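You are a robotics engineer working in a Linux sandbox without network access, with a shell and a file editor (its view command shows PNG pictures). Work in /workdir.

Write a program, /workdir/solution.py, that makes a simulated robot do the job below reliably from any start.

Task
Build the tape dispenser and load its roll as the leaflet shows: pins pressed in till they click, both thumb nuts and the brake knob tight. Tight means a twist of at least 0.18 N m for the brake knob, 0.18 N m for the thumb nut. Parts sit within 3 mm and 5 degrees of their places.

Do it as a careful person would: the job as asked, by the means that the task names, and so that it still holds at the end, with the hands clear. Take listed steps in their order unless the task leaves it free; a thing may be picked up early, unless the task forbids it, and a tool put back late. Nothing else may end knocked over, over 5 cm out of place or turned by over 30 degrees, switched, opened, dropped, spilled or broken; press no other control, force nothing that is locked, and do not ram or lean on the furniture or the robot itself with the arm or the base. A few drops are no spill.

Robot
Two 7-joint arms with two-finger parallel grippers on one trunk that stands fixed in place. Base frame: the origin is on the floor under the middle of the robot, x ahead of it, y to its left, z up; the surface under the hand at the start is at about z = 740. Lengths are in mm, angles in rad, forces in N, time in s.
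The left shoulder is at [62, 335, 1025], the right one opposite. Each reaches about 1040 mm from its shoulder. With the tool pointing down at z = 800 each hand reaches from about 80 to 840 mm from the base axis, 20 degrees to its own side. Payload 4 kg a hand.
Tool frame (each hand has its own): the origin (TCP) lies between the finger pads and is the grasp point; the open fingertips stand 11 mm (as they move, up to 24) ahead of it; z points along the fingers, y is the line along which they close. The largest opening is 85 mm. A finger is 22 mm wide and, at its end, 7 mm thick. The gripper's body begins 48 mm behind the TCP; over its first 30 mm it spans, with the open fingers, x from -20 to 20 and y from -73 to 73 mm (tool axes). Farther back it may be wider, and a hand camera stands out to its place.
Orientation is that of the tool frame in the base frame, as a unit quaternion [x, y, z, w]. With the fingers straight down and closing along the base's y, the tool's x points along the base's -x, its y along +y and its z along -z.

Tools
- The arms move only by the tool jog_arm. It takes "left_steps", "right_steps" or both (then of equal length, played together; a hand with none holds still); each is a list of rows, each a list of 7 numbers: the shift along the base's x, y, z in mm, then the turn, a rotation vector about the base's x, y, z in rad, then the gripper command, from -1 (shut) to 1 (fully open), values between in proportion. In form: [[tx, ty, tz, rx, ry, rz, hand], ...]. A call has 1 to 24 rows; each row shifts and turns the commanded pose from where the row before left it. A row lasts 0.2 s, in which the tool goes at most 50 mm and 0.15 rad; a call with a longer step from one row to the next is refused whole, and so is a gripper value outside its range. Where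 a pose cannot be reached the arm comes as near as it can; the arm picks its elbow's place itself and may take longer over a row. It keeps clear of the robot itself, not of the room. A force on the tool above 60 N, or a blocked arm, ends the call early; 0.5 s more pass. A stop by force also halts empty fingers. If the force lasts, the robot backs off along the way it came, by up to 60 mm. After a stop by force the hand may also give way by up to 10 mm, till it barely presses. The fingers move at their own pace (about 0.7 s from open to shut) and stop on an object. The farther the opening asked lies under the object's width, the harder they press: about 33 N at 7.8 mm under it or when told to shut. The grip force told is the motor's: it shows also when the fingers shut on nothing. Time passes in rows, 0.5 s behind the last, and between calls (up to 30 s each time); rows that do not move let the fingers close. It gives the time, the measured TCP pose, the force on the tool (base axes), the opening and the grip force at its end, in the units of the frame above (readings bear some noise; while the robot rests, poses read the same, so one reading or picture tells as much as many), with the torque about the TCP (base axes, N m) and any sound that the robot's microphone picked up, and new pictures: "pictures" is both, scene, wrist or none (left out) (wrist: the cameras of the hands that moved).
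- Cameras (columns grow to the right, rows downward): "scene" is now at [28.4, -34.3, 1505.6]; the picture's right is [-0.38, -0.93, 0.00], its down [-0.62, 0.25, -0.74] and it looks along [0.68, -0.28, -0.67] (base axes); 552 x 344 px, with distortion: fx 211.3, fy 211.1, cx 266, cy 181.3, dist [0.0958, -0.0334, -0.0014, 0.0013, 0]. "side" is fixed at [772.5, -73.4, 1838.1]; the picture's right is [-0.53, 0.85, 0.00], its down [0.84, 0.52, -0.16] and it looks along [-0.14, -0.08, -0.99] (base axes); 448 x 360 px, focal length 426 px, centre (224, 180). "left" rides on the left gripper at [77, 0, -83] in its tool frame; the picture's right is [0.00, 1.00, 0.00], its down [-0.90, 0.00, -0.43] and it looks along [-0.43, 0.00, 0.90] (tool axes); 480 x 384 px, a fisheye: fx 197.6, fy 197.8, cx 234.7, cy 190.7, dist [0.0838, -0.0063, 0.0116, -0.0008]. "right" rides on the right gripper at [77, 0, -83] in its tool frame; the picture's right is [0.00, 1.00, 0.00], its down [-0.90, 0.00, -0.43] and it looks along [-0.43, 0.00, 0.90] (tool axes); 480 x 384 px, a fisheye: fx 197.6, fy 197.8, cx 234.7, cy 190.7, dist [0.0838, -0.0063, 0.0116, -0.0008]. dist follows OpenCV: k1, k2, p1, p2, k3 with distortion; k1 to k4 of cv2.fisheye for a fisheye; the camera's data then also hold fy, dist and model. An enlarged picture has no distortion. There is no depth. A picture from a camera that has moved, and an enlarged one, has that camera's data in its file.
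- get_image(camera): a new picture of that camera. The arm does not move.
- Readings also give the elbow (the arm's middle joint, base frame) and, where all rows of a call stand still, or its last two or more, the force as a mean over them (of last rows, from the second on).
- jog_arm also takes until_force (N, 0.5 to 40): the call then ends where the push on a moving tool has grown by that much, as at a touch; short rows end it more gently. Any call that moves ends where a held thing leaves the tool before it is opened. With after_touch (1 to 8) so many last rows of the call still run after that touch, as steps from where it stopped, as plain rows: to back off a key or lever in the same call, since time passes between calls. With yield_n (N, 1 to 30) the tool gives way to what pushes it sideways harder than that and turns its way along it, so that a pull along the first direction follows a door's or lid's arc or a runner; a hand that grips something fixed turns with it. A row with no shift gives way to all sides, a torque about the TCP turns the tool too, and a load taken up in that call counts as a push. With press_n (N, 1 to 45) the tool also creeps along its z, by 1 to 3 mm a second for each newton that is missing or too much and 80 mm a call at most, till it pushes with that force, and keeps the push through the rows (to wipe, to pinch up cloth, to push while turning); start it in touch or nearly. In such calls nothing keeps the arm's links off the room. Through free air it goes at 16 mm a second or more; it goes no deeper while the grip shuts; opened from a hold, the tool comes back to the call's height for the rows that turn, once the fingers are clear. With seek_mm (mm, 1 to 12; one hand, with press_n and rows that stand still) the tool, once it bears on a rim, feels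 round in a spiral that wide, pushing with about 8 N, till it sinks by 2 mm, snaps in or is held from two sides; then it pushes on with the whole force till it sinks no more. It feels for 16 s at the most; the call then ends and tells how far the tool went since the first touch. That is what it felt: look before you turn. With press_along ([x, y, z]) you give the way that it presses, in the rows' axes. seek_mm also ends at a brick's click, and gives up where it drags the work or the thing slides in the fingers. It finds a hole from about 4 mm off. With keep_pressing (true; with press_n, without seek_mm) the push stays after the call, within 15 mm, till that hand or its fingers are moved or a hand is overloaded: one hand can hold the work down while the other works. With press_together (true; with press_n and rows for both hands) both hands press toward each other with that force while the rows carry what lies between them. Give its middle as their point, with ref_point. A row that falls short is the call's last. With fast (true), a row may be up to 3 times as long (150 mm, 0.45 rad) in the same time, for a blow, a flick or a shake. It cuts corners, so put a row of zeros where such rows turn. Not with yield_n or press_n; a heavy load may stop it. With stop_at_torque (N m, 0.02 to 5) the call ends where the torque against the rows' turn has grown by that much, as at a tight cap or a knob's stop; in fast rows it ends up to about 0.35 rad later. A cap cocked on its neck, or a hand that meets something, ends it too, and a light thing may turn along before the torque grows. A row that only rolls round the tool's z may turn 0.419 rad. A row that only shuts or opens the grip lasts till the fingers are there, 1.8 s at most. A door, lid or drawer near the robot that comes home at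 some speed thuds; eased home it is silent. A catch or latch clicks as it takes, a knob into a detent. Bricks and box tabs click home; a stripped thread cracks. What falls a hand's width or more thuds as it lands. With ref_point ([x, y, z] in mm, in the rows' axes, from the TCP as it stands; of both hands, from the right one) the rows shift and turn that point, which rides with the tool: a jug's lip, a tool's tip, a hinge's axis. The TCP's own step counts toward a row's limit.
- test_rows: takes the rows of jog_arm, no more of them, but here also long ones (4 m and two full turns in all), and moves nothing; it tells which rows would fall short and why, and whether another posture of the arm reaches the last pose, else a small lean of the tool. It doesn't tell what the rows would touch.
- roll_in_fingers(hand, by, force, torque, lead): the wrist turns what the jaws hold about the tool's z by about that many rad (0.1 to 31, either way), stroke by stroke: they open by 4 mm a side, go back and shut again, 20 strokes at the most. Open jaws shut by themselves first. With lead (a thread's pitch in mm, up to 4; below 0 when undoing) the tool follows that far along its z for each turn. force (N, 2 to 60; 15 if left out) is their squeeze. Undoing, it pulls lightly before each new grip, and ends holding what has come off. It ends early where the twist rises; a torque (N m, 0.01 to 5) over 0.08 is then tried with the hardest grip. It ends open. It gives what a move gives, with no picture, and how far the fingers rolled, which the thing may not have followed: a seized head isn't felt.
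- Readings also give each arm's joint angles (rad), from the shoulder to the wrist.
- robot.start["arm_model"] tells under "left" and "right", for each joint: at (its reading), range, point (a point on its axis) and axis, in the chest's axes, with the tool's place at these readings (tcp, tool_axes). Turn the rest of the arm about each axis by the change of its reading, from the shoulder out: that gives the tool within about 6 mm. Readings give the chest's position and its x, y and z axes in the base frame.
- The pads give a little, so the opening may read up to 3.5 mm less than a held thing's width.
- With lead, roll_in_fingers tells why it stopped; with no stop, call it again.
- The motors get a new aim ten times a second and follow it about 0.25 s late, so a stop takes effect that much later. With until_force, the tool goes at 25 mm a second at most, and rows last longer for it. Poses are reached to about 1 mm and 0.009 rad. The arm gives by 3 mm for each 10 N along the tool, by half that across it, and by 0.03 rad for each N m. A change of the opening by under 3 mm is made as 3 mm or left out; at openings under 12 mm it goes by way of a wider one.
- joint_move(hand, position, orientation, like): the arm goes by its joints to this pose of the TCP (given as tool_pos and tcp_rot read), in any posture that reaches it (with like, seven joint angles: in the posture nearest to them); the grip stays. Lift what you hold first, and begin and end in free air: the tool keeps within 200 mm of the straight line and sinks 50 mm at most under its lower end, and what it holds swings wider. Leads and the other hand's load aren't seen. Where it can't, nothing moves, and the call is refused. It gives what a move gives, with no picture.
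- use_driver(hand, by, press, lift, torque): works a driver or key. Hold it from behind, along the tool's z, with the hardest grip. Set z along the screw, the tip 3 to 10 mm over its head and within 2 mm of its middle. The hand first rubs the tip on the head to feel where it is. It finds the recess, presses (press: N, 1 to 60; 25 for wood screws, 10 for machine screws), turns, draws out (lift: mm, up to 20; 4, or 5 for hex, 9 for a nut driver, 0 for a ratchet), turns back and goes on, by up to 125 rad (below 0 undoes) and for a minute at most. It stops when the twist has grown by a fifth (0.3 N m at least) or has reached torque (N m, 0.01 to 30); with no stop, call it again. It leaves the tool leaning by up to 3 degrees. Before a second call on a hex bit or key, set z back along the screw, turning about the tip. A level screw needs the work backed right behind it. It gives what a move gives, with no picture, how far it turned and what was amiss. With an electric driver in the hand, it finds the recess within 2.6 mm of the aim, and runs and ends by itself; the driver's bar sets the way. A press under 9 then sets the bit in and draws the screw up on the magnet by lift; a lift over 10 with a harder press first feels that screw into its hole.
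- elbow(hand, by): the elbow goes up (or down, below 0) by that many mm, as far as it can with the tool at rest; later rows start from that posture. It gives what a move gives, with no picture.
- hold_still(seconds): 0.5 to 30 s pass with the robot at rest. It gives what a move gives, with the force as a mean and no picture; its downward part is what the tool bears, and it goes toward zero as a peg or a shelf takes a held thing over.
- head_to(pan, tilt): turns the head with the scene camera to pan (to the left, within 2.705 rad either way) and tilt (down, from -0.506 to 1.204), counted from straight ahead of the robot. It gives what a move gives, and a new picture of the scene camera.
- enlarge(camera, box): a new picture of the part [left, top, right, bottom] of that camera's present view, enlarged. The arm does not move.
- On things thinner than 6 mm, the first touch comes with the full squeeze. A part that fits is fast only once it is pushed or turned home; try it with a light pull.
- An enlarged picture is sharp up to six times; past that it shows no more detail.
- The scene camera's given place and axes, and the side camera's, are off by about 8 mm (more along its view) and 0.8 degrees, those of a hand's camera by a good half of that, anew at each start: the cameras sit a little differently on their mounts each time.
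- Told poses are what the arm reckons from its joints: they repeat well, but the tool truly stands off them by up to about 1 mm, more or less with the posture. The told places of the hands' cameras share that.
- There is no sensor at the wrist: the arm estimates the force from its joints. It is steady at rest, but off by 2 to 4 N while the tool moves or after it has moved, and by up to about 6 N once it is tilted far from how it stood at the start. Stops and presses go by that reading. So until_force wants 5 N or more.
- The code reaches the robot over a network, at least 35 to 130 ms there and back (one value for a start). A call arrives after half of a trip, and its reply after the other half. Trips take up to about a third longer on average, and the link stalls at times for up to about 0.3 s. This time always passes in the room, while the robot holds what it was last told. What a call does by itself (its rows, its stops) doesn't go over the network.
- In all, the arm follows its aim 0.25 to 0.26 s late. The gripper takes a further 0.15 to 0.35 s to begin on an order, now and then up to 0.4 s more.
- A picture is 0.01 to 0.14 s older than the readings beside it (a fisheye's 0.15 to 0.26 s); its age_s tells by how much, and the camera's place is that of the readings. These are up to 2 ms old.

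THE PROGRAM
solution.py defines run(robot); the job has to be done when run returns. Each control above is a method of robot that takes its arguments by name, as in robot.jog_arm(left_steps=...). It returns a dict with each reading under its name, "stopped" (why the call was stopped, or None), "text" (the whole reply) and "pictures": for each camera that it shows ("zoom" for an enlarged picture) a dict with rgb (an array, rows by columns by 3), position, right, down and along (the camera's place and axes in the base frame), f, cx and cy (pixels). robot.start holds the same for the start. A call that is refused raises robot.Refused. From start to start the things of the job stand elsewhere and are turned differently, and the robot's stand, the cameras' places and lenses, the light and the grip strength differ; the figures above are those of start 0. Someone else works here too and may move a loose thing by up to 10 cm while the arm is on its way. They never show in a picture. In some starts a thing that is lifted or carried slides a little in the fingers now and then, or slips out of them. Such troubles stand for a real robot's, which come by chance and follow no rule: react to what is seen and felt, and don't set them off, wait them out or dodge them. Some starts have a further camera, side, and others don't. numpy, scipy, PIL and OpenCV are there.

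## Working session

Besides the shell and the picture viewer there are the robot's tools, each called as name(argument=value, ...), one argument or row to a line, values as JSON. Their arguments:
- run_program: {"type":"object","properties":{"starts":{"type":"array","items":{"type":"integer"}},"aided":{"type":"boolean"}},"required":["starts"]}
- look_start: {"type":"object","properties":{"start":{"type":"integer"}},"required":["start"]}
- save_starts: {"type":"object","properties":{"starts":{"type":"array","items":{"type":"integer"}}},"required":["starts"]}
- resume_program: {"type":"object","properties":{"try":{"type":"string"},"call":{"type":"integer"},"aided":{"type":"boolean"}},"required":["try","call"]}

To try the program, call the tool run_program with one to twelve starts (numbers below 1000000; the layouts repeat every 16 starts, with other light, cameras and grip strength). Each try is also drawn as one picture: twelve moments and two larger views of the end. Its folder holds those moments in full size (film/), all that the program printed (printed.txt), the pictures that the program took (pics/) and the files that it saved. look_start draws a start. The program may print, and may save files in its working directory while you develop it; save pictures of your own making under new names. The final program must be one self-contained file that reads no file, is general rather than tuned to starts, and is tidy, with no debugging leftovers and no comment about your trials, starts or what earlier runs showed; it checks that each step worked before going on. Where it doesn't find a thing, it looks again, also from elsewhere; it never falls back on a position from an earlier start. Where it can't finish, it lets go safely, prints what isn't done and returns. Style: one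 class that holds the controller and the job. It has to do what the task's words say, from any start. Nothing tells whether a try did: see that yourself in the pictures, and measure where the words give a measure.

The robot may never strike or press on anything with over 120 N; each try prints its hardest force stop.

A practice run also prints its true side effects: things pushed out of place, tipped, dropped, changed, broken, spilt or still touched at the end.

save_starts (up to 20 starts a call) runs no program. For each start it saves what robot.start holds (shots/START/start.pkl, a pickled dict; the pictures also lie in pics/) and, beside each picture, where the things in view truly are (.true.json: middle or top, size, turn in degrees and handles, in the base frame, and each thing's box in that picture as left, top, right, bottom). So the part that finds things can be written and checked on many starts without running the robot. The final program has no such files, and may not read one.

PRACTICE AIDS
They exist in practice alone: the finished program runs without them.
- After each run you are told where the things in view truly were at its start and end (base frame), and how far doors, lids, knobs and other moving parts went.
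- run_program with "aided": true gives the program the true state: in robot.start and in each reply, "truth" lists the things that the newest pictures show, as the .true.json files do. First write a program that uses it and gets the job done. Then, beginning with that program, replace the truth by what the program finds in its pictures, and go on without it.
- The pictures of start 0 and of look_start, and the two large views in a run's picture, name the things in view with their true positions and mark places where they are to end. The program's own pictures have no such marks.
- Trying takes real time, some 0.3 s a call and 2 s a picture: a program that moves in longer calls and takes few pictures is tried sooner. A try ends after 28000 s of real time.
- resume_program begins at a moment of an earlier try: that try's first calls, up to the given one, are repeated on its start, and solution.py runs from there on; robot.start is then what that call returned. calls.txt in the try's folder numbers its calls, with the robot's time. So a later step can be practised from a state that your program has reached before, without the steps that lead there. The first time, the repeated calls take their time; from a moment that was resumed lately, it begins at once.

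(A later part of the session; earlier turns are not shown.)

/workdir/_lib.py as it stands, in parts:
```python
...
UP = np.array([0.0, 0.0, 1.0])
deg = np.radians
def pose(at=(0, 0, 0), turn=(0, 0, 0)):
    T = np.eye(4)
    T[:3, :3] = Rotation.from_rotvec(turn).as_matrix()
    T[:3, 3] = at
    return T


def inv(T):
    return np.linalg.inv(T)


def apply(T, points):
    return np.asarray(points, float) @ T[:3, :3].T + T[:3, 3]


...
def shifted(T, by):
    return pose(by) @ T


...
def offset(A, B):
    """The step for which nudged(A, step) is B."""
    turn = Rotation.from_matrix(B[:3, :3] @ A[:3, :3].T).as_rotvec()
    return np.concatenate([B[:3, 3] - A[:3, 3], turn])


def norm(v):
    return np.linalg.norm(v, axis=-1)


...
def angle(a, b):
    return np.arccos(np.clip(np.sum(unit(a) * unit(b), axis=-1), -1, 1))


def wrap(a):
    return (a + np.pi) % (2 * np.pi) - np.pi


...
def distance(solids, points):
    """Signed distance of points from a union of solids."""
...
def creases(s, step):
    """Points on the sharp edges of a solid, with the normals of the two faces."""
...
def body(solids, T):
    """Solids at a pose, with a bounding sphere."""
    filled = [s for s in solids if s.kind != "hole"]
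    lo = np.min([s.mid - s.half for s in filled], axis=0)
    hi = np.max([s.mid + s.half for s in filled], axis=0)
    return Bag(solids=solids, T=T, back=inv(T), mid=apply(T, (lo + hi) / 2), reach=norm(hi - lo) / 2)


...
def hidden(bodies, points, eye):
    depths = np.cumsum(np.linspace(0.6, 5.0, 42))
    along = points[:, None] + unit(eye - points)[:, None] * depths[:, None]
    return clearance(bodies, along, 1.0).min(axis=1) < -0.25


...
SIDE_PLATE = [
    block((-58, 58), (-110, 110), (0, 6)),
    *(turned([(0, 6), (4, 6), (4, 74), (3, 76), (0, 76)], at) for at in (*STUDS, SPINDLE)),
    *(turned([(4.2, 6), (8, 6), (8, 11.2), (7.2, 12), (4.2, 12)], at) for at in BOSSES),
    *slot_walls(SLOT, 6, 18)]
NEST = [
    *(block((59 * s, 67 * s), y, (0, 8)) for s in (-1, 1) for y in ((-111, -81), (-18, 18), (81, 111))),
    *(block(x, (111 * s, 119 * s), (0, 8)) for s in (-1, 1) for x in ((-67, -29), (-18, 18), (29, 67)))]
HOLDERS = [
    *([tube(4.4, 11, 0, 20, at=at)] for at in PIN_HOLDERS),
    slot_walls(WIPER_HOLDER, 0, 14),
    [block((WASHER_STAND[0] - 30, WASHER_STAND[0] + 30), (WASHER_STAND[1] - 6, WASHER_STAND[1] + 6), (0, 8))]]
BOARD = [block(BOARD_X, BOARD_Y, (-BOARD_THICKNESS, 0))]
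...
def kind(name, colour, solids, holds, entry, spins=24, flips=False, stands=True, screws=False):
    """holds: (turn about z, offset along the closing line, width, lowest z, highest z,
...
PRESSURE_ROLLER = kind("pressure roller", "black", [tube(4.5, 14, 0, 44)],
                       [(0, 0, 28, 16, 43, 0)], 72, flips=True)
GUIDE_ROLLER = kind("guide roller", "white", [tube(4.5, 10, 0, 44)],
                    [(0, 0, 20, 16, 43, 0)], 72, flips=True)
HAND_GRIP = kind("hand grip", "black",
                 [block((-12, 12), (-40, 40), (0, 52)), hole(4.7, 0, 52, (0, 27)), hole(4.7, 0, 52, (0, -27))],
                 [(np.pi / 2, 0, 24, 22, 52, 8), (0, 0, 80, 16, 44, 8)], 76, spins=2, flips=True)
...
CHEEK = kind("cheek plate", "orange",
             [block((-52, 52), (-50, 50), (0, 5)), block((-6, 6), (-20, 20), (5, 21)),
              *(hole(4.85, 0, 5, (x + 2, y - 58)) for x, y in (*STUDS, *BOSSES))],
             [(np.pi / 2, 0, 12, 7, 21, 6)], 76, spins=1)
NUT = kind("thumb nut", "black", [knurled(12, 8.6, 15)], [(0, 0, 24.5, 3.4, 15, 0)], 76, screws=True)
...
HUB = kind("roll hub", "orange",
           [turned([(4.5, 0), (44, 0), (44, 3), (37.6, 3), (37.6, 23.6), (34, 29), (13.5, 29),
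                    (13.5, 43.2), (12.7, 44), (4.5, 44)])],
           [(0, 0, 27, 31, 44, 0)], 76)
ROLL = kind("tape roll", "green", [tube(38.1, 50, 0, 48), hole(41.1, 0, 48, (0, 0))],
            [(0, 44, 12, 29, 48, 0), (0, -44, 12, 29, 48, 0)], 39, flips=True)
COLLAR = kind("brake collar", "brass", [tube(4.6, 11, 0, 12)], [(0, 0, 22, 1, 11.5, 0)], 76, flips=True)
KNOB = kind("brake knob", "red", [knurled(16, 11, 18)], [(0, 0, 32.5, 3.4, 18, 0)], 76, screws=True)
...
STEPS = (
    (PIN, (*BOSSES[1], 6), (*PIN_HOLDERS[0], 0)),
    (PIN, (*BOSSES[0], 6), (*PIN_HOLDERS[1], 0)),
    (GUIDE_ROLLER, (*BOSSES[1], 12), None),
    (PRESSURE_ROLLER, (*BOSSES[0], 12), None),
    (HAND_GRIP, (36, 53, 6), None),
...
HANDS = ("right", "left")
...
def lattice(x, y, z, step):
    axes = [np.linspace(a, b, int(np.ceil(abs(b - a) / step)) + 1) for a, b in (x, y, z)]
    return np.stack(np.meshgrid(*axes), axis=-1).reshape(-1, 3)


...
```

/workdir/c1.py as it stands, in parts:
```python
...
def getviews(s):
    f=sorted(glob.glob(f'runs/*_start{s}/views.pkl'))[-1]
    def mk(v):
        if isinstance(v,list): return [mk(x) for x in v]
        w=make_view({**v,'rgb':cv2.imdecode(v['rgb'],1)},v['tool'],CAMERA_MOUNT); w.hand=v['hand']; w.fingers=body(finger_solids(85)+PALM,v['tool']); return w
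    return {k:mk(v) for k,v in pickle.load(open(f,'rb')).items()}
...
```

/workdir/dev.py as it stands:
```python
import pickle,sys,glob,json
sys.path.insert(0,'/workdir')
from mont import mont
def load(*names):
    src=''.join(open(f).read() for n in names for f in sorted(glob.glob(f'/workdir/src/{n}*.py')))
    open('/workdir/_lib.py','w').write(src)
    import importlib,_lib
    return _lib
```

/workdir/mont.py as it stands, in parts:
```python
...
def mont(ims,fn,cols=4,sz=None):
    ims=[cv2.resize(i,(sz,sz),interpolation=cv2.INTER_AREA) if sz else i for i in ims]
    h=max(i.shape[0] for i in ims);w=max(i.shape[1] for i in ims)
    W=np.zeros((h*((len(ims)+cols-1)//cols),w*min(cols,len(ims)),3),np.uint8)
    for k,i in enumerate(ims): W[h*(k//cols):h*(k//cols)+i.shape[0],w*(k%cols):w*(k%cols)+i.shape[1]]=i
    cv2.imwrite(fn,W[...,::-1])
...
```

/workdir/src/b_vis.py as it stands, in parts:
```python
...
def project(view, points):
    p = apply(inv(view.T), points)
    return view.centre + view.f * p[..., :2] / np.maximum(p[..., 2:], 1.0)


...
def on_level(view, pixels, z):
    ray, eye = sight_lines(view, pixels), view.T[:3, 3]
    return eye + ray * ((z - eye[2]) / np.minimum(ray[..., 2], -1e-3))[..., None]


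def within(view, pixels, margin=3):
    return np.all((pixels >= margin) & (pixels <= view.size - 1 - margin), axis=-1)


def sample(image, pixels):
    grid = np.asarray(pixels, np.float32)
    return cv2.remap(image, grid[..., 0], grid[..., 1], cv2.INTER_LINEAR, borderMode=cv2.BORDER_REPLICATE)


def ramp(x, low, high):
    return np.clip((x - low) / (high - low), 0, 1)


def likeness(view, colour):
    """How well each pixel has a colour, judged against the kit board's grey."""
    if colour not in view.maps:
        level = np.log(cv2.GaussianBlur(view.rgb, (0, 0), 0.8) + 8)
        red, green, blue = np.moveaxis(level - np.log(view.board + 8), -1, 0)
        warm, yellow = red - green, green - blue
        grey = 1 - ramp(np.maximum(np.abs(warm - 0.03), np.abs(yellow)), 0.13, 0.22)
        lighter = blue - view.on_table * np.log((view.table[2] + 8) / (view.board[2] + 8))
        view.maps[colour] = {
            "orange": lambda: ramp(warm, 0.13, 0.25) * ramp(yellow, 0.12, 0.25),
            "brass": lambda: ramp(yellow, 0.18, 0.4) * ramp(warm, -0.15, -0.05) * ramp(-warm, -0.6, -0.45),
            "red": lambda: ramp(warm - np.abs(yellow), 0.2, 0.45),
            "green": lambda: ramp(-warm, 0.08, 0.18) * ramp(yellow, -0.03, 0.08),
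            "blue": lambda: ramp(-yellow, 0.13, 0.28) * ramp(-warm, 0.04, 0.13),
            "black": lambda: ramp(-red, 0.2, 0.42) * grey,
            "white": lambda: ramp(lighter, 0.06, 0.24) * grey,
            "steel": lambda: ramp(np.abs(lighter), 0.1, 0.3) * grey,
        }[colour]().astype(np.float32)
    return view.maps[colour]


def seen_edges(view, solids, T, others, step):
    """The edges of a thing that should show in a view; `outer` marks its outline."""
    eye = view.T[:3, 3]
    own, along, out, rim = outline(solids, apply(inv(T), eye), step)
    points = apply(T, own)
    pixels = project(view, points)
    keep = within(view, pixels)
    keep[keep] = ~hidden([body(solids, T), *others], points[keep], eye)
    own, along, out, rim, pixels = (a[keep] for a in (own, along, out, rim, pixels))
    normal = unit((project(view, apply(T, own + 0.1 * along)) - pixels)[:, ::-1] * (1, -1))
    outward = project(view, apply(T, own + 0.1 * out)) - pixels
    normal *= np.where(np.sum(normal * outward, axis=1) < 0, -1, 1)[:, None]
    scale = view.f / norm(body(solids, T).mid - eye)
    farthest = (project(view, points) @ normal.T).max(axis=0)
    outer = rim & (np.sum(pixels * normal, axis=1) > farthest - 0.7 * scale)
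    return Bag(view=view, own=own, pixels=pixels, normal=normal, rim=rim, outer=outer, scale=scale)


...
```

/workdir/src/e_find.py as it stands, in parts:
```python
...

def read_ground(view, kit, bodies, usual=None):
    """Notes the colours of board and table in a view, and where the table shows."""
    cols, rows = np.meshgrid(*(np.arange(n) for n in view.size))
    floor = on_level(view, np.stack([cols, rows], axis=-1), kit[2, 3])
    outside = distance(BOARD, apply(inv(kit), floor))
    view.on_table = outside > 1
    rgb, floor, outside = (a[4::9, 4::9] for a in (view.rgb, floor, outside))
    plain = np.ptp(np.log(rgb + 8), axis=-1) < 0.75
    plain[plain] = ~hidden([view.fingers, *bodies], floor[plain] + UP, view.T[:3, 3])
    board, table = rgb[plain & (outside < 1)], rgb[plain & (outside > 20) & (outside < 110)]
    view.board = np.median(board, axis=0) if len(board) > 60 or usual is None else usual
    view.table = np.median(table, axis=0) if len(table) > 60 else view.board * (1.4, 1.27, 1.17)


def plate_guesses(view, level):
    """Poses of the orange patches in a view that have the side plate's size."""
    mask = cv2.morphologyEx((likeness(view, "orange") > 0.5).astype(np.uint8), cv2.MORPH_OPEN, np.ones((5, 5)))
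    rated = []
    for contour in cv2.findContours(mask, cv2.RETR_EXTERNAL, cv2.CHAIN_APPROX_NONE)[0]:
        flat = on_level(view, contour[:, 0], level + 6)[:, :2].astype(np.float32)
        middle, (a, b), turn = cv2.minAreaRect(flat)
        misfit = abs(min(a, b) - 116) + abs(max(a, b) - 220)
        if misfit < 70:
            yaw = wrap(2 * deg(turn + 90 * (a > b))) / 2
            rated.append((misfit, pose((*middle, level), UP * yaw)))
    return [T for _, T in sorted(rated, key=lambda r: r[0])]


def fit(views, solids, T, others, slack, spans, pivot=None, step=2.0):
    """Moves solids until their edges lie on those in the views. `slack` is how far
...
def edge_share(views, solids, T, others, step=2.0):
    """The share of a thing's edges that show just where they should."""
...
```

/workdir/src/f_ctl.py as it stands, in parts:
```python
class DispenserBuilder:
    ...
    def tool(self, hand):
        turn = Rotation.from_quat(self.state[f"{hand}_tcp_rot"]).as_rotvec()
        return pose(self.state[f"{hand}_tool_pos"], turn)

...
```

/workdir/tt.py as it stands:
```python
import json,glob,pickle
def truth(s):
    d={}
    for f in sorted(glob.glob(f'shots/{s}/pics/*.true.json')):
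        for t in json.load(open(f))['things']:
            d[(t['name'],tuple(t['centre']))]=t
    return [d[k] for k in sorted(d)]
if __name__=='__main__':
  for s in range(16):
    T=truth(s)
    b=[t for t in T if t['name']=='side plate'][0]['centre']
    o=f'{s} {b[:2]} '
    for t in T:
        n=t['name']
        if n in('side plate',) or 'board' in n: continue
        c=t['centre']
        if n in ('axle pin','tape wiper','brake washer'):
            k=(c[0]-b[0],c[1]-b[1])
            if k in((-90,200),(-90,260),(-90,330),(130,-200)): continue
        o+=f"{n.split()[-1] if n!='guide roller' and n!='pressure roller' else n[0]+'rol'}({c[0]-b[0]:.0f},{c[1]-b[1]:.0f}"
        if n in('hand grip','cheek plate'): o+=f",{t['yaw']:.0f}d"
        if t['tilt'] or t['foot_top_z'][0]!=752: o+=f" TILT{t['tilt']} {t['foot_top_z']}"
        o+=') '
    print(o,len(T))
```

```bash
cd /workdir && python - <<'E'
s=open('src/e_find.py').read()
s+='''

def rating(views, kind, T, others):
    """How well the views bear out a part at a pose (about 0.8 if it is there): its edges
    show, and its colour lies inside its outline but not outside."""
    steps = []
    for view in views:
        e = seen_edges(view, kind.solids, T, [view.fingers, *others], 3.0)
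        if e.outer.any():
            sides = e.pixels[e.outer] + np.array([-1, 1])[:, None, None] * max(1.2 * e.scale, 2.2) * e.normal[e.outer]
            inside, outside = sample(likeness(view, kind.colour), sides)
            steps.append(inside - outside)
    contrast = np.concatenate(steps).mean() if steps else 0.0
    return 0.65 * edge_share(views, kind.solids, T, others) + 0.35 * contrast


def unexplained(view, colour, bodies):
    """The likeness to a colour, but for what known bodies cover."""
    covered = np.zeros(view.rgb.shape[:2], np.uint8)
    for b in bodies:
        for s in b.solids:
            if s.kind != "hole" and b.reach < 300:
                pixels = project(view, apply(b.T, np.vstack([c[0] for c in creases(s, 4)])))
                cv2.fillConvexPoly(covered, cv2.convexHull(np.clip(pixels, -5000, 5000).astype(np.int32)), 1)
    return likeness(view, colour) * (1 - cv2.dilate(covered, np.ones((5, 5))))


def spots(views, kind, bodies, kit, area):
    """Places in an area of the kit's frame where a part's colour gathers, best first."""
    (x0, x1), (y0, y1) = np.clip(area[0], -250, 215), np.clip(area[1], -540, 540)
    xy = np.stack(np.meshgrid(np.arange(x0, x1, 2.0), np.arange(y0, y1, 2.0)), axis=-1)
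    maps = [unexplained(view, kind.colour, bodies) for view in views]
    size, best = min(kind.reach, 1.2 * max(s.half[:2].max() for s in kind.solids if s.kind != "hole")) / 2, 0
    for level in (-3, 10, 24):
        points = apply(kit, np.dstack([xy, np.full(xy.shape[:2], level)]))
        total, count = 0, 0
        for view, image in zip(views, maps):
            pixels = project(view, points)
            seen = within(view, pixels)
            flat = sample(image, pixels) * seen
            blob = cv2.GaussianBlur(flat, (0, 0), 0.6 * size) - cv2.GaussianBlur(flat, (0, 0), 1.6 * size)
            total, count = total + seen * np.sqrt(np.maximum(blob, 0)), count + seen
        best = np.maximum(best, total / (count + 0.5))
    peaks = (best >= ndimage.maximum_filter(best, int(2 * size) + 5)) & (best > 0.15)
    return [apply(kit, (*p, 0)) for p in xy[peaks][np.argsort(-best[peaks])]]


def attitudes(kind):
    """The ways in which a part may stand, lean or lie."""
    if kind.round:
        tilts = deg([0, 13, 27, 42, 58, 74, 90] + ([] if kind.flips else [106, 122, 138, 153, 167, 180]))
        return [pose(turn=UP * a) @ pose(turn=(0, tilt, 0)) for tilt in tilts
                for a in np.arange(0, 2 * np.pi - 0.1, 0.26 / max(np.sin(tilt), 0.01))]
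    faces = [(0, 0, 0), (0, np.pi / 2, 0), (np.pi / 2, 0, 0)] if kind.flips else [(0, 0, 0), (np.pi, 0, 0)]
    leans = [(0, 0, 0), (0.24, 0, 0), (-0.24, 0, 0), (0, 0.24, 0), (0, -0.24, 0)]
    return [pose(turn=UP * a) @ pose(turn=lean) @ pose(turn=face) for face in faces
            for lean in leans[:1 if any(face) and kind.flips else 5]
            for a in np.arange(0, np.pi * (1 if kind.flips else 2), np.pi / 18)]


def evidence(view, colour, centre, cell, half):
    """Around a point, in cells of `cell` mm and for 16 directions: how strong an edge
    lies across that direction, and how much of the colour ends there."""
    zoom = cell * view.f / norm(centre - view.T[:3, 3])
    corner = project(view, centre) - half * zoom
    grid = corner + zoom * np.stack(np.meshgrid(*[np.arange(2 * half + 1)] * 2), axis=-1)
    soft, like = (sample(cv2.GaussianBlur(a, (0, 0), 0.5 * zoom), grid) for a in (view.soft, likeness(view, colour)))
    gy, gx = np.gradient(soft, axis=(0, 1))
    edges, ends = [], []
    for a in np.arange(16) * np.pi / 8:
        c, s = np.cos(a), np.sin(a)
        across = np.maximum(norm(c * gx + s * gy) - 0.7 * norm(c * gy - s * gx), 0)
        edges.append(cv2.GaussianBlur(across / (across + 0.06), (0, 0), 0.6))
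        inside, outside = (ndimage.shift(like, (k * s, k * c), order=1) for k in (1.8, -1.8))
        ends.append(inside - outside)
    return Bag(view=view, corner=corner, zoom=zoom, maps=np.array([edges, ends]) * within(view, grid))


def scan(views, kind, foot, bodies, radius):
    """Tries a part in every attitude near a point on the board; the poses, best first."""
    cell = np.clip(kind.reach / 16, 1.0, 2.2)
    sway = int((radius + 16) / cell)
    half = sway + int((1.35 * kind.reach + 20) / cell)
    fields = [evidence(view, kind.colour, foot + UP * 15, cell, half) for view in views]
    shifts = lattice((-radius, radius), (-radius, radius), (0, 0), cell)
    shifts = np.vstack([shifts + UP * z for z in range(-12, 9, 4)])
    rated = []
    for A in attitudes(kind):
        lowest = apply(A, kind.skin - kind.mid)[:, 2].min()
        T = shifted(A @ pose(-kind.mid), foot - UP * lowest)
        mid, total = apply(T, kind.mid), np.zeros(len(shifts))
        for f in fields:
            e = seen_edges(f.view, kind.solids, T, bodies, 3 * cell)
            if not e.outer.any():
                continue
            col, row = np.clip(np.round((e.pixels - f.corner) / f.zoom) - sway, 0, 2 * (half - sway)).astype(int).T
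            way = np.round(np.arctan2(e.normal[:, 1], e.normal[:, 0]) * 8 / np.pi).astype(int) % 16
            windows = np.lib.stride_tricks.sliding_window_view(f.maps, (2 * sway + 1,) * 2, axis=(2, 3))
            score = 1.5 * windows[0, way, row, col].mean(axis=0) + windows[1, way, row, col][e.outer].mean(axis=0)
            moved = (project(f.view, mid + shifts) - project(f.view, mid)) / f.zoom + sway
            total += sample(score.astype(np.float32), moved[None])[0]
        rated.append((total.max(), shifted(T, shifts[total.argmax()])))
    return [T for _, T in sorted(rated, key=lambda r: -r[0])]


def turn_between(kind, A, B):
    """The angle between two poses of a part, its symmetry aside."""
    if kind.round:
        a = angle(A[:3, 2], B[:3, 2])
        return min(a, np.pi - a) if kind.flips else a
    return min(norm(offset(A, B @ twin)[3:]) for twin in kind.twins)


def search(views, kind, foot, bodies, radius=18.0):
    """The best pose of a part near a point on the board, and its rating."""
    views = [v for v in views if within(v, project(v, foot + UP * 10), -10)]
    if not views:
        return None, 0.0
    bodies = [b for b in bodies if b.reach < 300 and norm(b.mid - foot) < b.reach + kind.reach + 120]
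    poses = scan(views, kind, foot, bodies, radius)
    again = np.append(apply(poses[0], kind.mid)[:2], foot[2])
    if norm(again - foot) > 9:
        poses = scan(views, kind, again, bodies, 10.0)
    distinct = []
    for T in poses:
        if len(distinct) < 6 and all(turn_between(kind, T, other) > 0.42 for other in distinct):
            distinct.append(T)
    slack = np.array([5, 5, 4 if len(views) > 1 else 1.5, 0.15, 0.15, 0.15])
    fitted = [fit(views, kind.solids, T, bodies, slack, (4, 2.5, 1.5, 1)) for T in distinct]
    ratings = [rating(views, kind, T, bodies) for T in fitted]
    return fitted[np.argmax(ratings)], max(ratings)
'''
open('src/e_find.py','w').write(s)
s=open('src/b_vis.py').read()
s=s.replace("(project(view, points) @ normal.T).max(axis=0)","(project(view, points) @ normal.T).max(axis=0, initial=-np.inf)")
open('src/b_vis.py','w').write(s)
E
cat > c3.py <<'E'
from c1 import *
cals=pickle.load(open('cals.pkl','rb'))
NAME={'new tape roll':'tape roll'}
def survey(s,verbose=True):
    V=getviews(s); kit=cals[s,'right'][1]
    fixed=[body(x,kit) for x in (NEST,*HOLDERS,SIDE_PLATE)]
    known=fixed+[body(k.solids,kit@pose(st)) for k,g,st in STEPS if st]
    tiles=[]
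    for h in HANDS:
        for t,y in zip(V['tiles',h],(100,380)):
            for v in t: v.T=v.tool@cals[s,h][0]; read_ground(v,kit,fixed)
            tiles.append((t,y*(1 if h=='left' else -1)))
    allv=[v for t,y in tiles for v in t]
    TR=truth(s); o=f'{s}:'; found=[]
    for k in (CHEEK,HUB,ROLL,HAND_GRIP,PRESSURE_ROLLER,GUIDE_ROLLER,KNOB,COLLAR,NUT,NUT):
        S=spots(allv,k,known,kit,((-250,215),(-540,540)))
        res=[]
        for p in S[:4]:
            vs=[v for v in allv if within(v,project(v,p+UP*10),10)]
            vs=[v for v in vs if v.hand==('left' if apply(inv(kit),p)[1]>0 else 'right')]
            T,r=search(vs,k,p,known); res.append((r,T))
            if r>0.68 and not verbose: break
        res.sort(key=lambda x:-x[0]); r,T=res[0]
        t=min([t for t in TR if NAME.get(t['name'],t['name'])==k.name],key=lambda t:norm(t['centre']-apply(T,k.mid)))
        err=norm(t['centre']-apply(T,k.mid)); tilt=np.degrees(angle(T[:3,2],UP))
        if k.flips: tilt=min(tilt,180-tilt)
        o+=f" {k.name.split()[-1][:4]} {r:.2f}/{res[1][0] if len(res)>1 else 0:.2f}"+(f' ERR{err:.0f}' if err>3 else '')+(f" T{tilt:.0f}/{t['tilt']}" if abs(tilt-t['tilt'])>5 else '')
        if k is CHEEK: o+=f" y{np.degrees(wrap(np.arctan2(T[1,0],T[0,0])-deg(t['yaw']))):.0f}"
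        known.append(body(k.solids,T)); found.append((k,T))
    pickle.dump([(k.name,T) for k,T in found],open(f'/tmp/found{s}.pkl','wb'))
    return o
if __name__=='__main__':
    for s in map(int,sys.argv[1:]):
        t=time.time(); print(survey(s),round(time.time()-t),flush=True)
E
export OMP_NUM_THREADS=1 OPENBLAS_NUM_THREADS=1; (python c3.py 0 1 2 3 4 6 7 > /tmp/o1 2>&1 &) ; sleep 2; python c3.py 8 9 10 11 12 13 14 > /tmp/o2 2>&1; sleep 15; cat /tmp/o1 /tmp/o2
```

```text
0: plat 0.78/0.25 y90 hub 0.80/0.00 roll 0.85/0.00 grip 0.70/0.34 roll 0.78/0.39 roll 0.53/0.00 ERR244 T57/0 knob 0.89/0.00 coll 0.88/0.00 nut 0.78/0.78 nut 0.78/0.57 66
1: plat 0.78/0.23 y90 hub 0.76/0.00 roll 0.81/0.00 grip 0.73/0.32 roll 0.71/0.51 ERR4 roll 0.72/0.52 ERR3 knob 0.86/0.00 coll 0.88/0.00 nut 0.80/0.76 T9/0 nut 0.76/0.68 T9/0 51
8: plat 0.83/0.21 y90 hub 0.74/0.73 roll 0.79/0.45 grip 0.69/0.35 roll 0.80/0.45 roll 0.49/0.43 ERR479 T61/0 knob 0.81/0.00 coll 0.86/0.00 nut 0.79/0.73 T6/0 nut 0.73/0.49 68
9: plat 0.85/0.24 y90 hub 0.84/0.00 roll 0.76/0.00 grip 0.82/0.40 roll 0.80/0.36 roll 0.64/0.20 knob 0.91/0.00 coll 0.86/0.00 nut 0.72/0.71 nut 0.71/0.56 54
Traceback (most recent call last):
  File "/workdir/c3.py", line 34, in <module>
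    t=time.time(); print(survey(s),round(time.time()-t),flush=True)
                         ~~~~~~^^^
  File "/workdir/c3.py", line 24, in survey
    t=min([t for t in TR if NAME.get(t['name'],t['name'])==k.name],key=lambda t:norm(t['centre']-apply(T,k.mid)))
  File "/workdir/c3.py", line 24, in <lambda>
    t=min([t for t in TR if NAME.get(t['name'],t['name'])==k.name],key=lambda t:norm(t['centre']-apply(T,k.mid)))
                                                                                                 ~~~~~^^^^^^^^^
  File "/workdir/_lib.py", line 29, in apply
    return np.asarray(points, float) @ T[:3, :3].T + T[:3, 3]
                                       ~^^^^^^^^
TypeError: 'NoneType' object is not subscriptable
```

```bash
cd /workdir; pkill -f c3.py; cat /tmp/o1 | tail -4; cat > c4.py <<'E'
from c1 import *
cals=pickle.load(open('cals.pkl','rb'))
ims=[]
for s,ti in ((0,0),(8,1),(6,1),(10,1)):
    V=getviews(s); kit=cals[s,'right'][1]; fixed=[body(x,kit) for x in (NEST,*HOLDERS,SIDE_PLATE)]
    for v in V['tiles','left'][ti]:
        v.T=v.tool@cals[s,'left'][0]; read_ground(v,kit,fixed)
        ims+=[v.rgb.astype(np.uint8),np.dstack([likeness(v,'white'),unexplained(v,'white',fixed),likeness(v,'black')]).__mul__(255).astype(np.uint8)]
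mont(ims,'pics/a.png',4,400)
E
rm -f pics/a.png; python c4.py
```

```text
3: plat 0.88/0.20 y90 hub 0.75/0.00 roll 0.74/0.00 grip 0.82/0.41 roll 0.83/0.50 roll 0.65/0.53 knob 0.89/0.00 coll 0.44/0.00 ERR321 T85/0 nut 0.77/0.74 nut 0.73/0.58 40
4: plat 0.83/0.41 y90 hub 0.78/0.51 roll 0.67/0.38 grip 0.81/0.30 roll 0.80/0.41 roll 0.53/0.51 ERR321 T31/0 knob 0.84/0.00 coll 0.86/0.46 T8/0 nut 0.73/0.72 nut 0.72/0.57 62
6: plat 0.83/0.29 y90 hub 0.81/0.00 roll 0.50/0.00 ERR4 T5/13 grip 0.70/0.34 ERR3 roll 0.77/0.48 roll 0.66/0.45 knob 0.85/0.00 coll 0.88/0.00 nut 0.77/0.76 ERR4 T6/0 nut 0.76/0.45 ERR4 37
7: plat 0.87/0.65 y90 hub 0.86/0.59 roll 0.79/0.35 grip 0.73/0.55 roll 0.82/0.53 roll 0.37/0.35 ERR373 T32/0 knob 0.90/0.00 coll 0.50/0.44 ERR340 T85/0 nut 0.78/0.76 nut 0.76/0.72 79
```

View /workdir/pics/a.png

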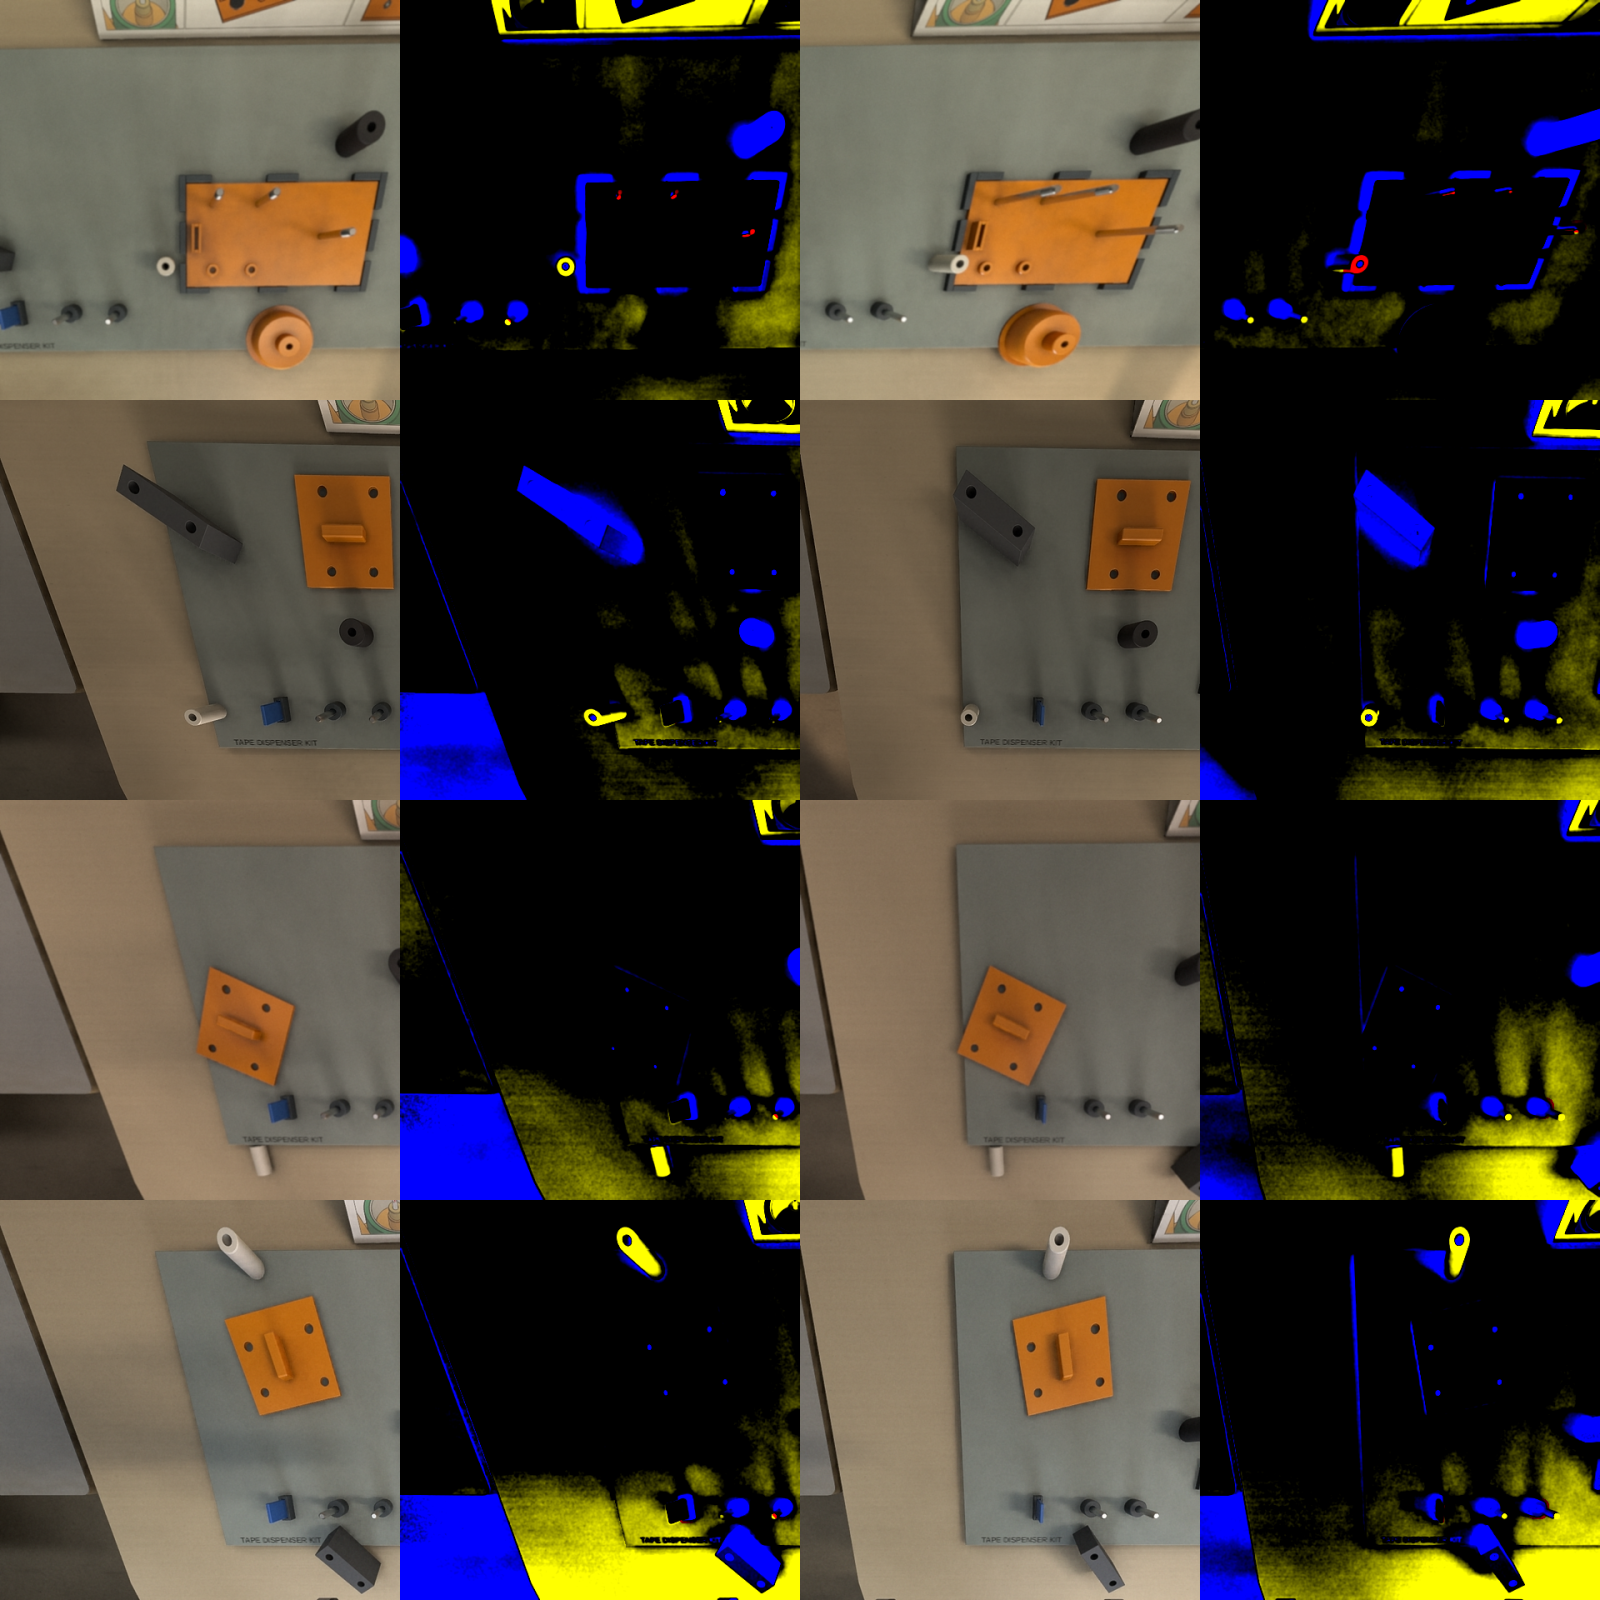

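```bash
cd /workdir && python - <<'E'
s=open('src/b_vis.py').read()
a=s.index('def likeness'); b=s.index('def seen_edges')
s=s[:a]+'''def likeness(view, colour):
    """How well each pixel has a colour, judged against the kit board's grey."""
    if colour not in view.maps:
        level = np.log(cv2.GaussianBlur(view.rgb, (0, 0), 0.8) + 8) - np.log(view.board + 8)
        red, green, blue = np.moveaxis(level.astype(np.float32), -1, 0)
        warm, yellow = red - green, green - blue
        grey = 1 - ramp(np.maximum(np.abs(warm - 0.03), np.abs(yellow)), 0.13, 0.22)

        def standing_out(image, size):
            return cv2.morphologyEx(image, cv2.MORPH_TOPHAT, np.ones((int(size * view.scale) | 1,) * 2))

        view.maps[colour] = {
            "orange": lambda: ramp(warm, 0.13, 0.25) * ramp(yellow, 0.12, 0.25),
            "brass": lambda: ramp(yellow, 0.16, 0.36) * ramp(warm, -0.25, -0.15) * ramp(-warm, -0.6, -0.45),
            "red": lambda: ramp(warm - np.abs(yellow), 0.2, 0.45),
            "green": lambda: ramp(-warm, 0.08, 0.18) * ramp(yellow, -0.03, 0.08),
            "blue": lambda: ramp(-yellow, 0.13, 0.28) * ramp(-warm, 0.04, 0.13),
            "black": lambda: ramp(-red, 0.2, 0.42) * grey,
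            "white": lambda: ramp(np.minimum(standing_out(blue, 42), blue), 0.1, 0.3) * grey,
            "steel": lambda: ramp(np.maximum(standing_out(blue, 12), standing_out(-blue, 12)), 0.12, 0.35),
        }[colour]().astype(np.float32)
    return view.maps[colour]


'''+s[b:]
open('src/b_vis.py','w').write(s)
s=open('src/e_find.py').read()
a=s.index('def read_ground'); b=s.index('def plate_guesses')
s=s[:a]+'''def read_board(view, kit, bodies, usual=None):
    """Notes the board's colour in a view, and how many pixels a mm of it takes."""
    pixels = np.stack(np.meshgrid(*(np.arange(4, n, 12) for n in view.size)), axis=-1).reshape(-1, 2)
    floor, rgb, eye = on_level(view, pixels, kit[2, 3]), view.rgb[pixels[:, 1], pixels[:, 0]], view.T[:3, 3]
    plain = (np.ptp(np.log(rgb + 8), axis=-1) < 0.75) & (distance(BOARD, apply(inv(kit), floor)) < 1)
    plain[plain] = ~hidden([view.fingers, *bodies], floor[plain] + UP, eye)
    view.board = np.median(rgb[plain], axis=0) if plain.sum() > 60 or usual is None else usual
    view.scale = view.f / min(np.median(norm(floor - eye)), 600)


'''+s[b:]
s=s.replace("for level in (-3, 10, 24):","for level in (-3, 10, 24, kind.height):")
s=s.replace("turn_between(kind, T, other) > 0.42","turn_between(kind, T, other) > min(0.42, 12 / kind.reach)")
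open('src/e_find.py','w').write(s)
E
sed -i 's/read_ground/read_board/g' c1.py c3.py c4.py
cat > c4.py <<'E'
from c1 import *
cals=pickle.load(open('cals.pkl','rb'))
ims=[]
for s,h,ti,c in ((3,'right',1,'brass'),(7,'right',0,'brass'),(6,'left',1,'white'),(7,'left',1,'white')):
    V=getviews(s); kit=cals[s,'right'][1]; fixed=[body(x,kit) for x in (NEST,*HOLDERS,SIDE_PLATE)]
    for v in V['tiles',h][ti]:
        v.T=v.tool@cals[s,h][0]; read_board(v,kit,fixed)
        ims+=[v.rgb.astype(np.uint8),np.dstack([likeness(v,c),unexplained(v,c,fixed),likeness(v,'steel')]).__mul__(255).astype(np.uint8)]
mont(ims,'pics/a.png',4,400)
E
rm -f pics/a.png; python c4.py
```

```text
(no output)
```

View /workdir/pics/a.png

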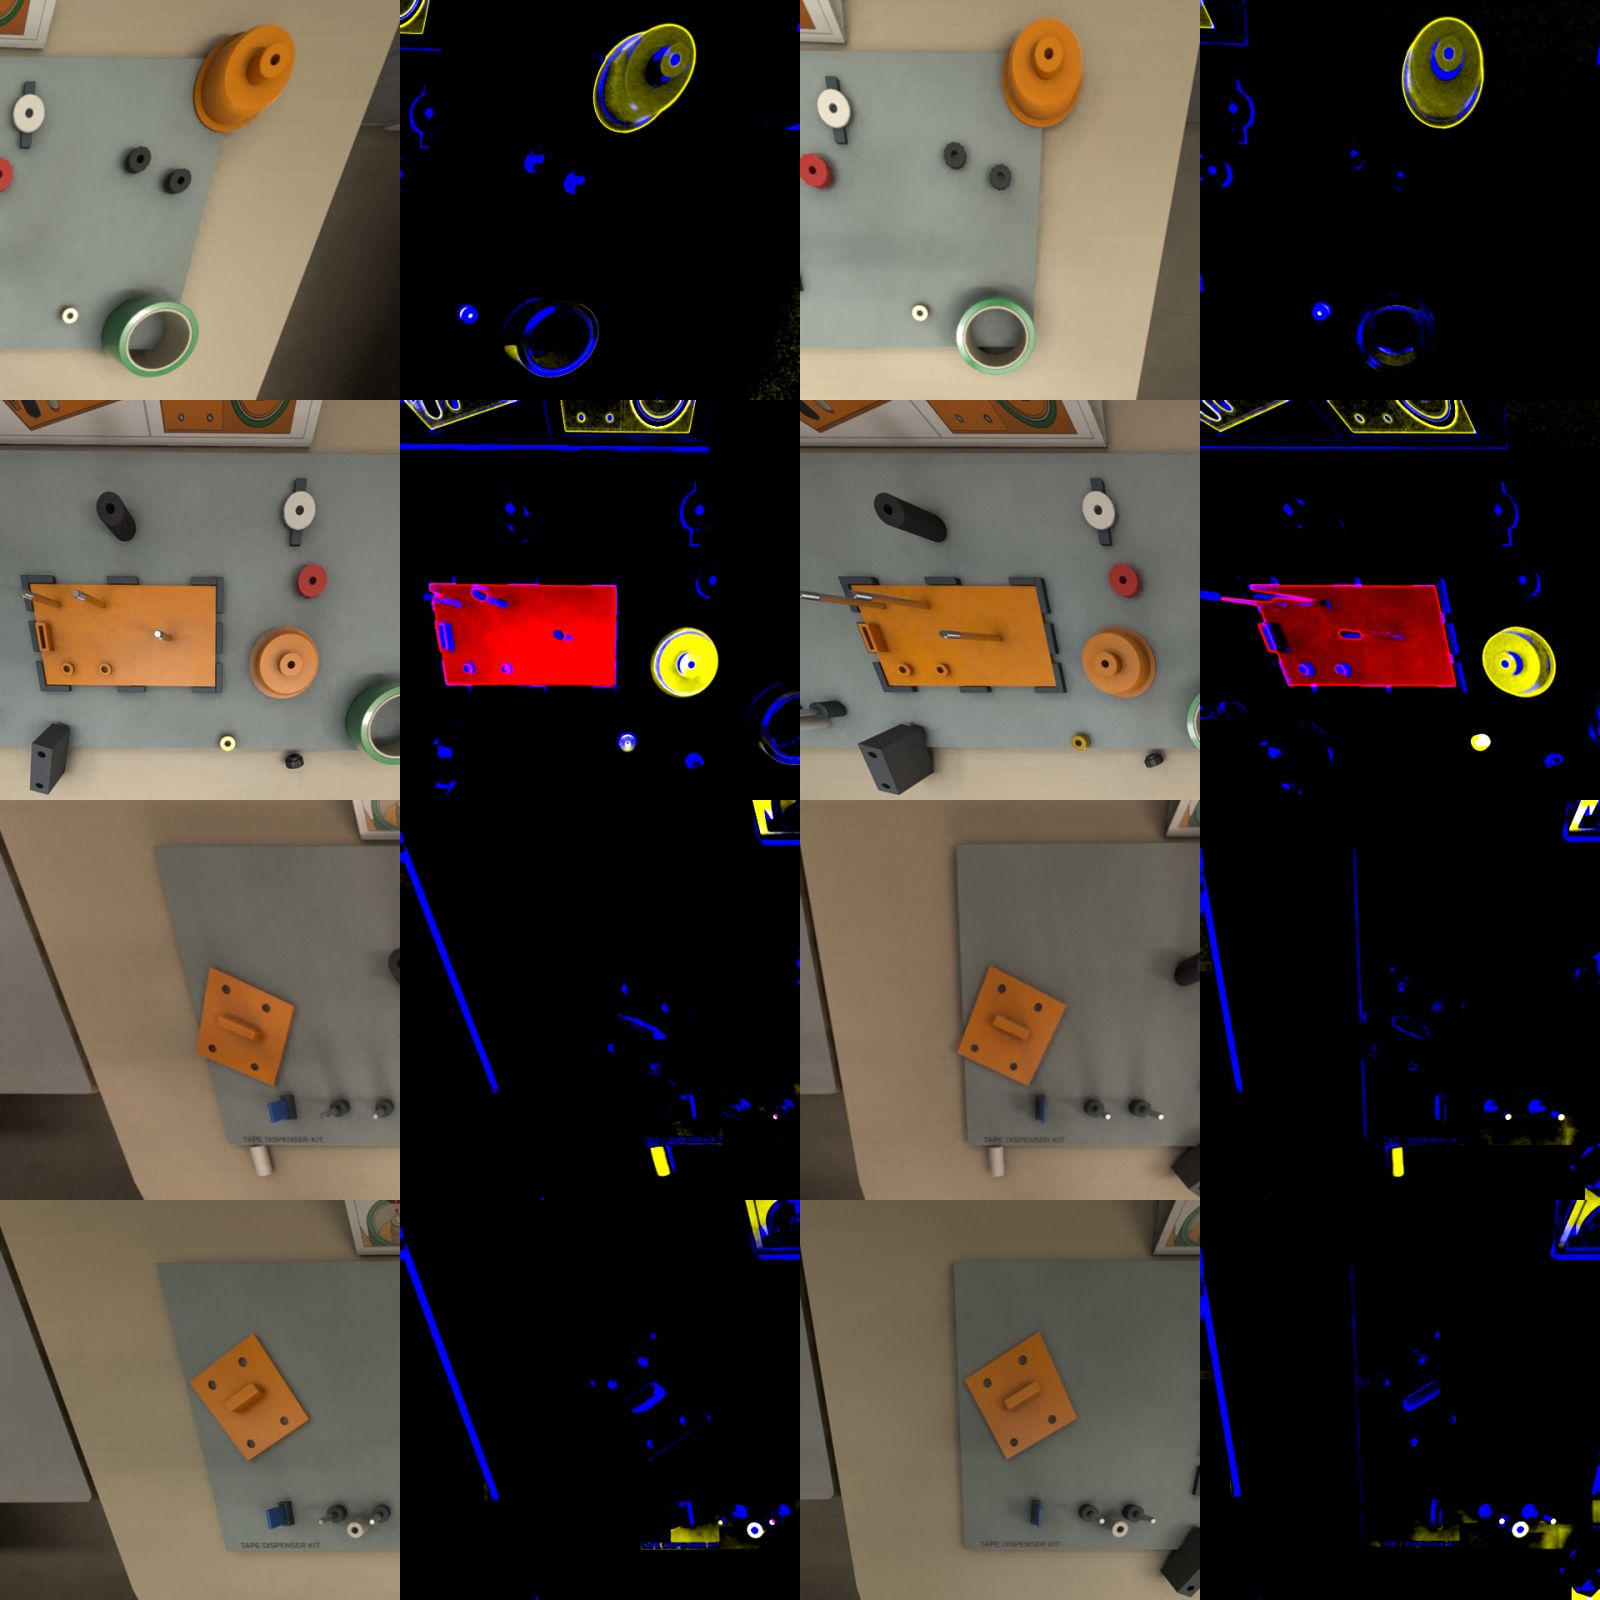

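```bash
cd /workdir && python - <<'E'
s=open('src/b_vis.py').read()
a=s.index('        def standing_out'); b=s.index('        view.maps[colour] = {')
s=s[:a]+'''        def lighter(size):
            """Than the surroundings, `size` mm across."""
            coarse = np.clip(128 + 64 * blue[::2, ::2], 0, 255).astype(np.uint8)
            around = cv2.medianBlur(coarse, int(np.clip(size * view.scale / 2, 3, 250)) | 1)
            return blue - (cv2.resize(around, blue.shape[::-1]) - 128.0) / 64

'''+s[b:]
s=s.replace('''"brass": lambda: ramp(yellow, 0.16, 0.36) * ramp(warm, -0.25, -0.15) * ramp(-warm, -0.6, -0.45),''',
'''"brass": lambda: np.maximum(ramp(yellow, 0.16, 0.36) * ramp(0.4 - np.abs(warm - 0.18), 0, 0.1),
                                        0.7 * ramp(lighter(50), 0.2, 0.4) * ramp(green, 0.25, 0.45)),''')
s=s.replace("ramp(np.minimum(standing_out(blue, 42), blue), 0.1, 0.3)","ramp(np.minimum(lighter(70), blue), 0.1, 0.3)")
s=s.replace("ramp(np.maximum(standing_out(blue, 12), standing_out(-blue, 12)), 0.12, 0.35)","ramp(np.abs(lighter(40)), 0.12, 0.35)")
open('src/b_vis.py','w').write(s)
s=open('c3.py').read()
s=s.replace("T,r=search(vs,k,p,known); res.append((r,T))","T,r=search(vs,k,p,known)\n            if T is not None: res.append((r,T))").replace("if r>0.68 and not verbose: break","if r>0.66: break")
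s=s.replace("{r:.2f}/{res[1][0] if len(res)>1 else 0:.2f}","{r:.2f}\"+(f'/{res[1][0]:.2f}#{len(res)}' if len(res)>1 else '')+f\"")
s=s.replace("""        if k is CHEEK: o+=f" y{np.degrees(wrap(np.arctan2(T[1,0],T[0,0])-deg(t['yaw']))):.0f}"\n""","""        if k is CHEEK and abs(wrap(np.arctan2(T[1,0],T[0,0])-deg(t['yaw']+90)))>.05: o+=' YAW'\n""")
open('c3.py','w').write(s)
E
export OMP_NUM_THREADS=1 OPENBLAS_NUM_THREADS=1; python c3.py 0 1 2 3 4 6 7 > /tmp/o1 2>&1 & sleep 2; python c3.py 8 9 10 11 12 13 14 > /tmp/o2 2>&1; wait; cat /tmp/o1 /tmp/o2
```

```text
0: plat 0.78/0.25#2 hub 0.80 roll 0.85 grip 0.70 roll 0.78 roll 0.54/0.37#2 ERR244 T59/0 knob 0.89 coll 0.88 nut 0.78 nut 0.78 34
1: plat 0.78 hub 0.77 roll 0.81 grip 0.73 roll 0.71 ERR4 roll 0.70 ERR3 knob 0.86 coll 0.89 nut 0.80 T9/0 nut 0.76 T9/0 19
2: plat 0.91 hub 0.83 roll 0.78 grip 0.77 roll 0.79 roll 0.71 knob 0.83 coll 0.89 nut 0.72 nut 0.80 18
3: plat 0.88 hub 0.75 roll 0.75 grip 0.82 roll 0.83 roll 0.64/0.50#3 knob 0.89 coll 0.69 T7/0 nut 0.77 nut 0.73 24
4: plat 0.83 hub 0.78 roll 0.77 grip 0.81 roll 0.80 roll 0.66/0.48#4 knob 0.84 coll 0.88 T6/0 nut 0.73 nut 0.72 26
6: plat 0.83 hub 0.82 roll 0.83 grip 0.70 ERR3 roll 0.77 roll 0.53/0.50#3 ERR6 knob 0.85 coll 0.88 nut 0.76 ERR4 nut 0.77 ERR4 T6/0 19
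7: plat 0.87 hub 0.86 roll 0.79 grip 0.73 roll 0.82 roll 0.64/0.46#4 ERR4 T7/0 knob 0.90 coll 0.87 nut 0.78 nut 0.76 24
8: plat 0.84 hub 0.74 roll 0.79 grip 0.69 roll 0.80 roll 0.75/0.59#4 knob 0.81 coll 0.86 nut 0.78 nut 0.73 24
9: plat 0.85 hub 0.84 roll 0.76 grip 0.82 roll 0.80 roll 0.64/0.52#2 knob 0.91 coll 0.86 nut 0.71 nut 0.72 23
10: plat 0.85 hub 0.80 roll 0.81 grip 0.78 roll 0.51/0.40#3 ERR4 T10/0 roll 0.72 knob 0.81 coll 0.85 nut 0.72 nut 0.72 22
11: plat 0.82/0.20#2 hub 0.75 roll 0.83 grip 0.88 roll 0.74 ERR3 roll 0.66 knob 0.85 ERR3 coll 0.90 T7/0 nut 0.75 nut 0.85 ERR4 T24/180 27
12: plat 0.86 hub 0.84 roll 0.89 grip 0.75 roll 0.82 roll 0.66/0.63#3 knob 0.89 coll 0.84 nut 0.77 T78/62 nut 0.75 T8/0 23
13: plat 0.84 hub 0.76 roll 0.85 grip 0.85 roll 0.77 roll 0.63/0.52#3 knob 0.86 coll 0.83 T5/0 nut 0.77 nut 0.71 24
14: plat 0.80 hub 0.83 roll 0.82 grip 0.79 roll 0.69 roll 0.67 knob 0.84 coll 0.91 nut 0.80 nut 0.78 23
```

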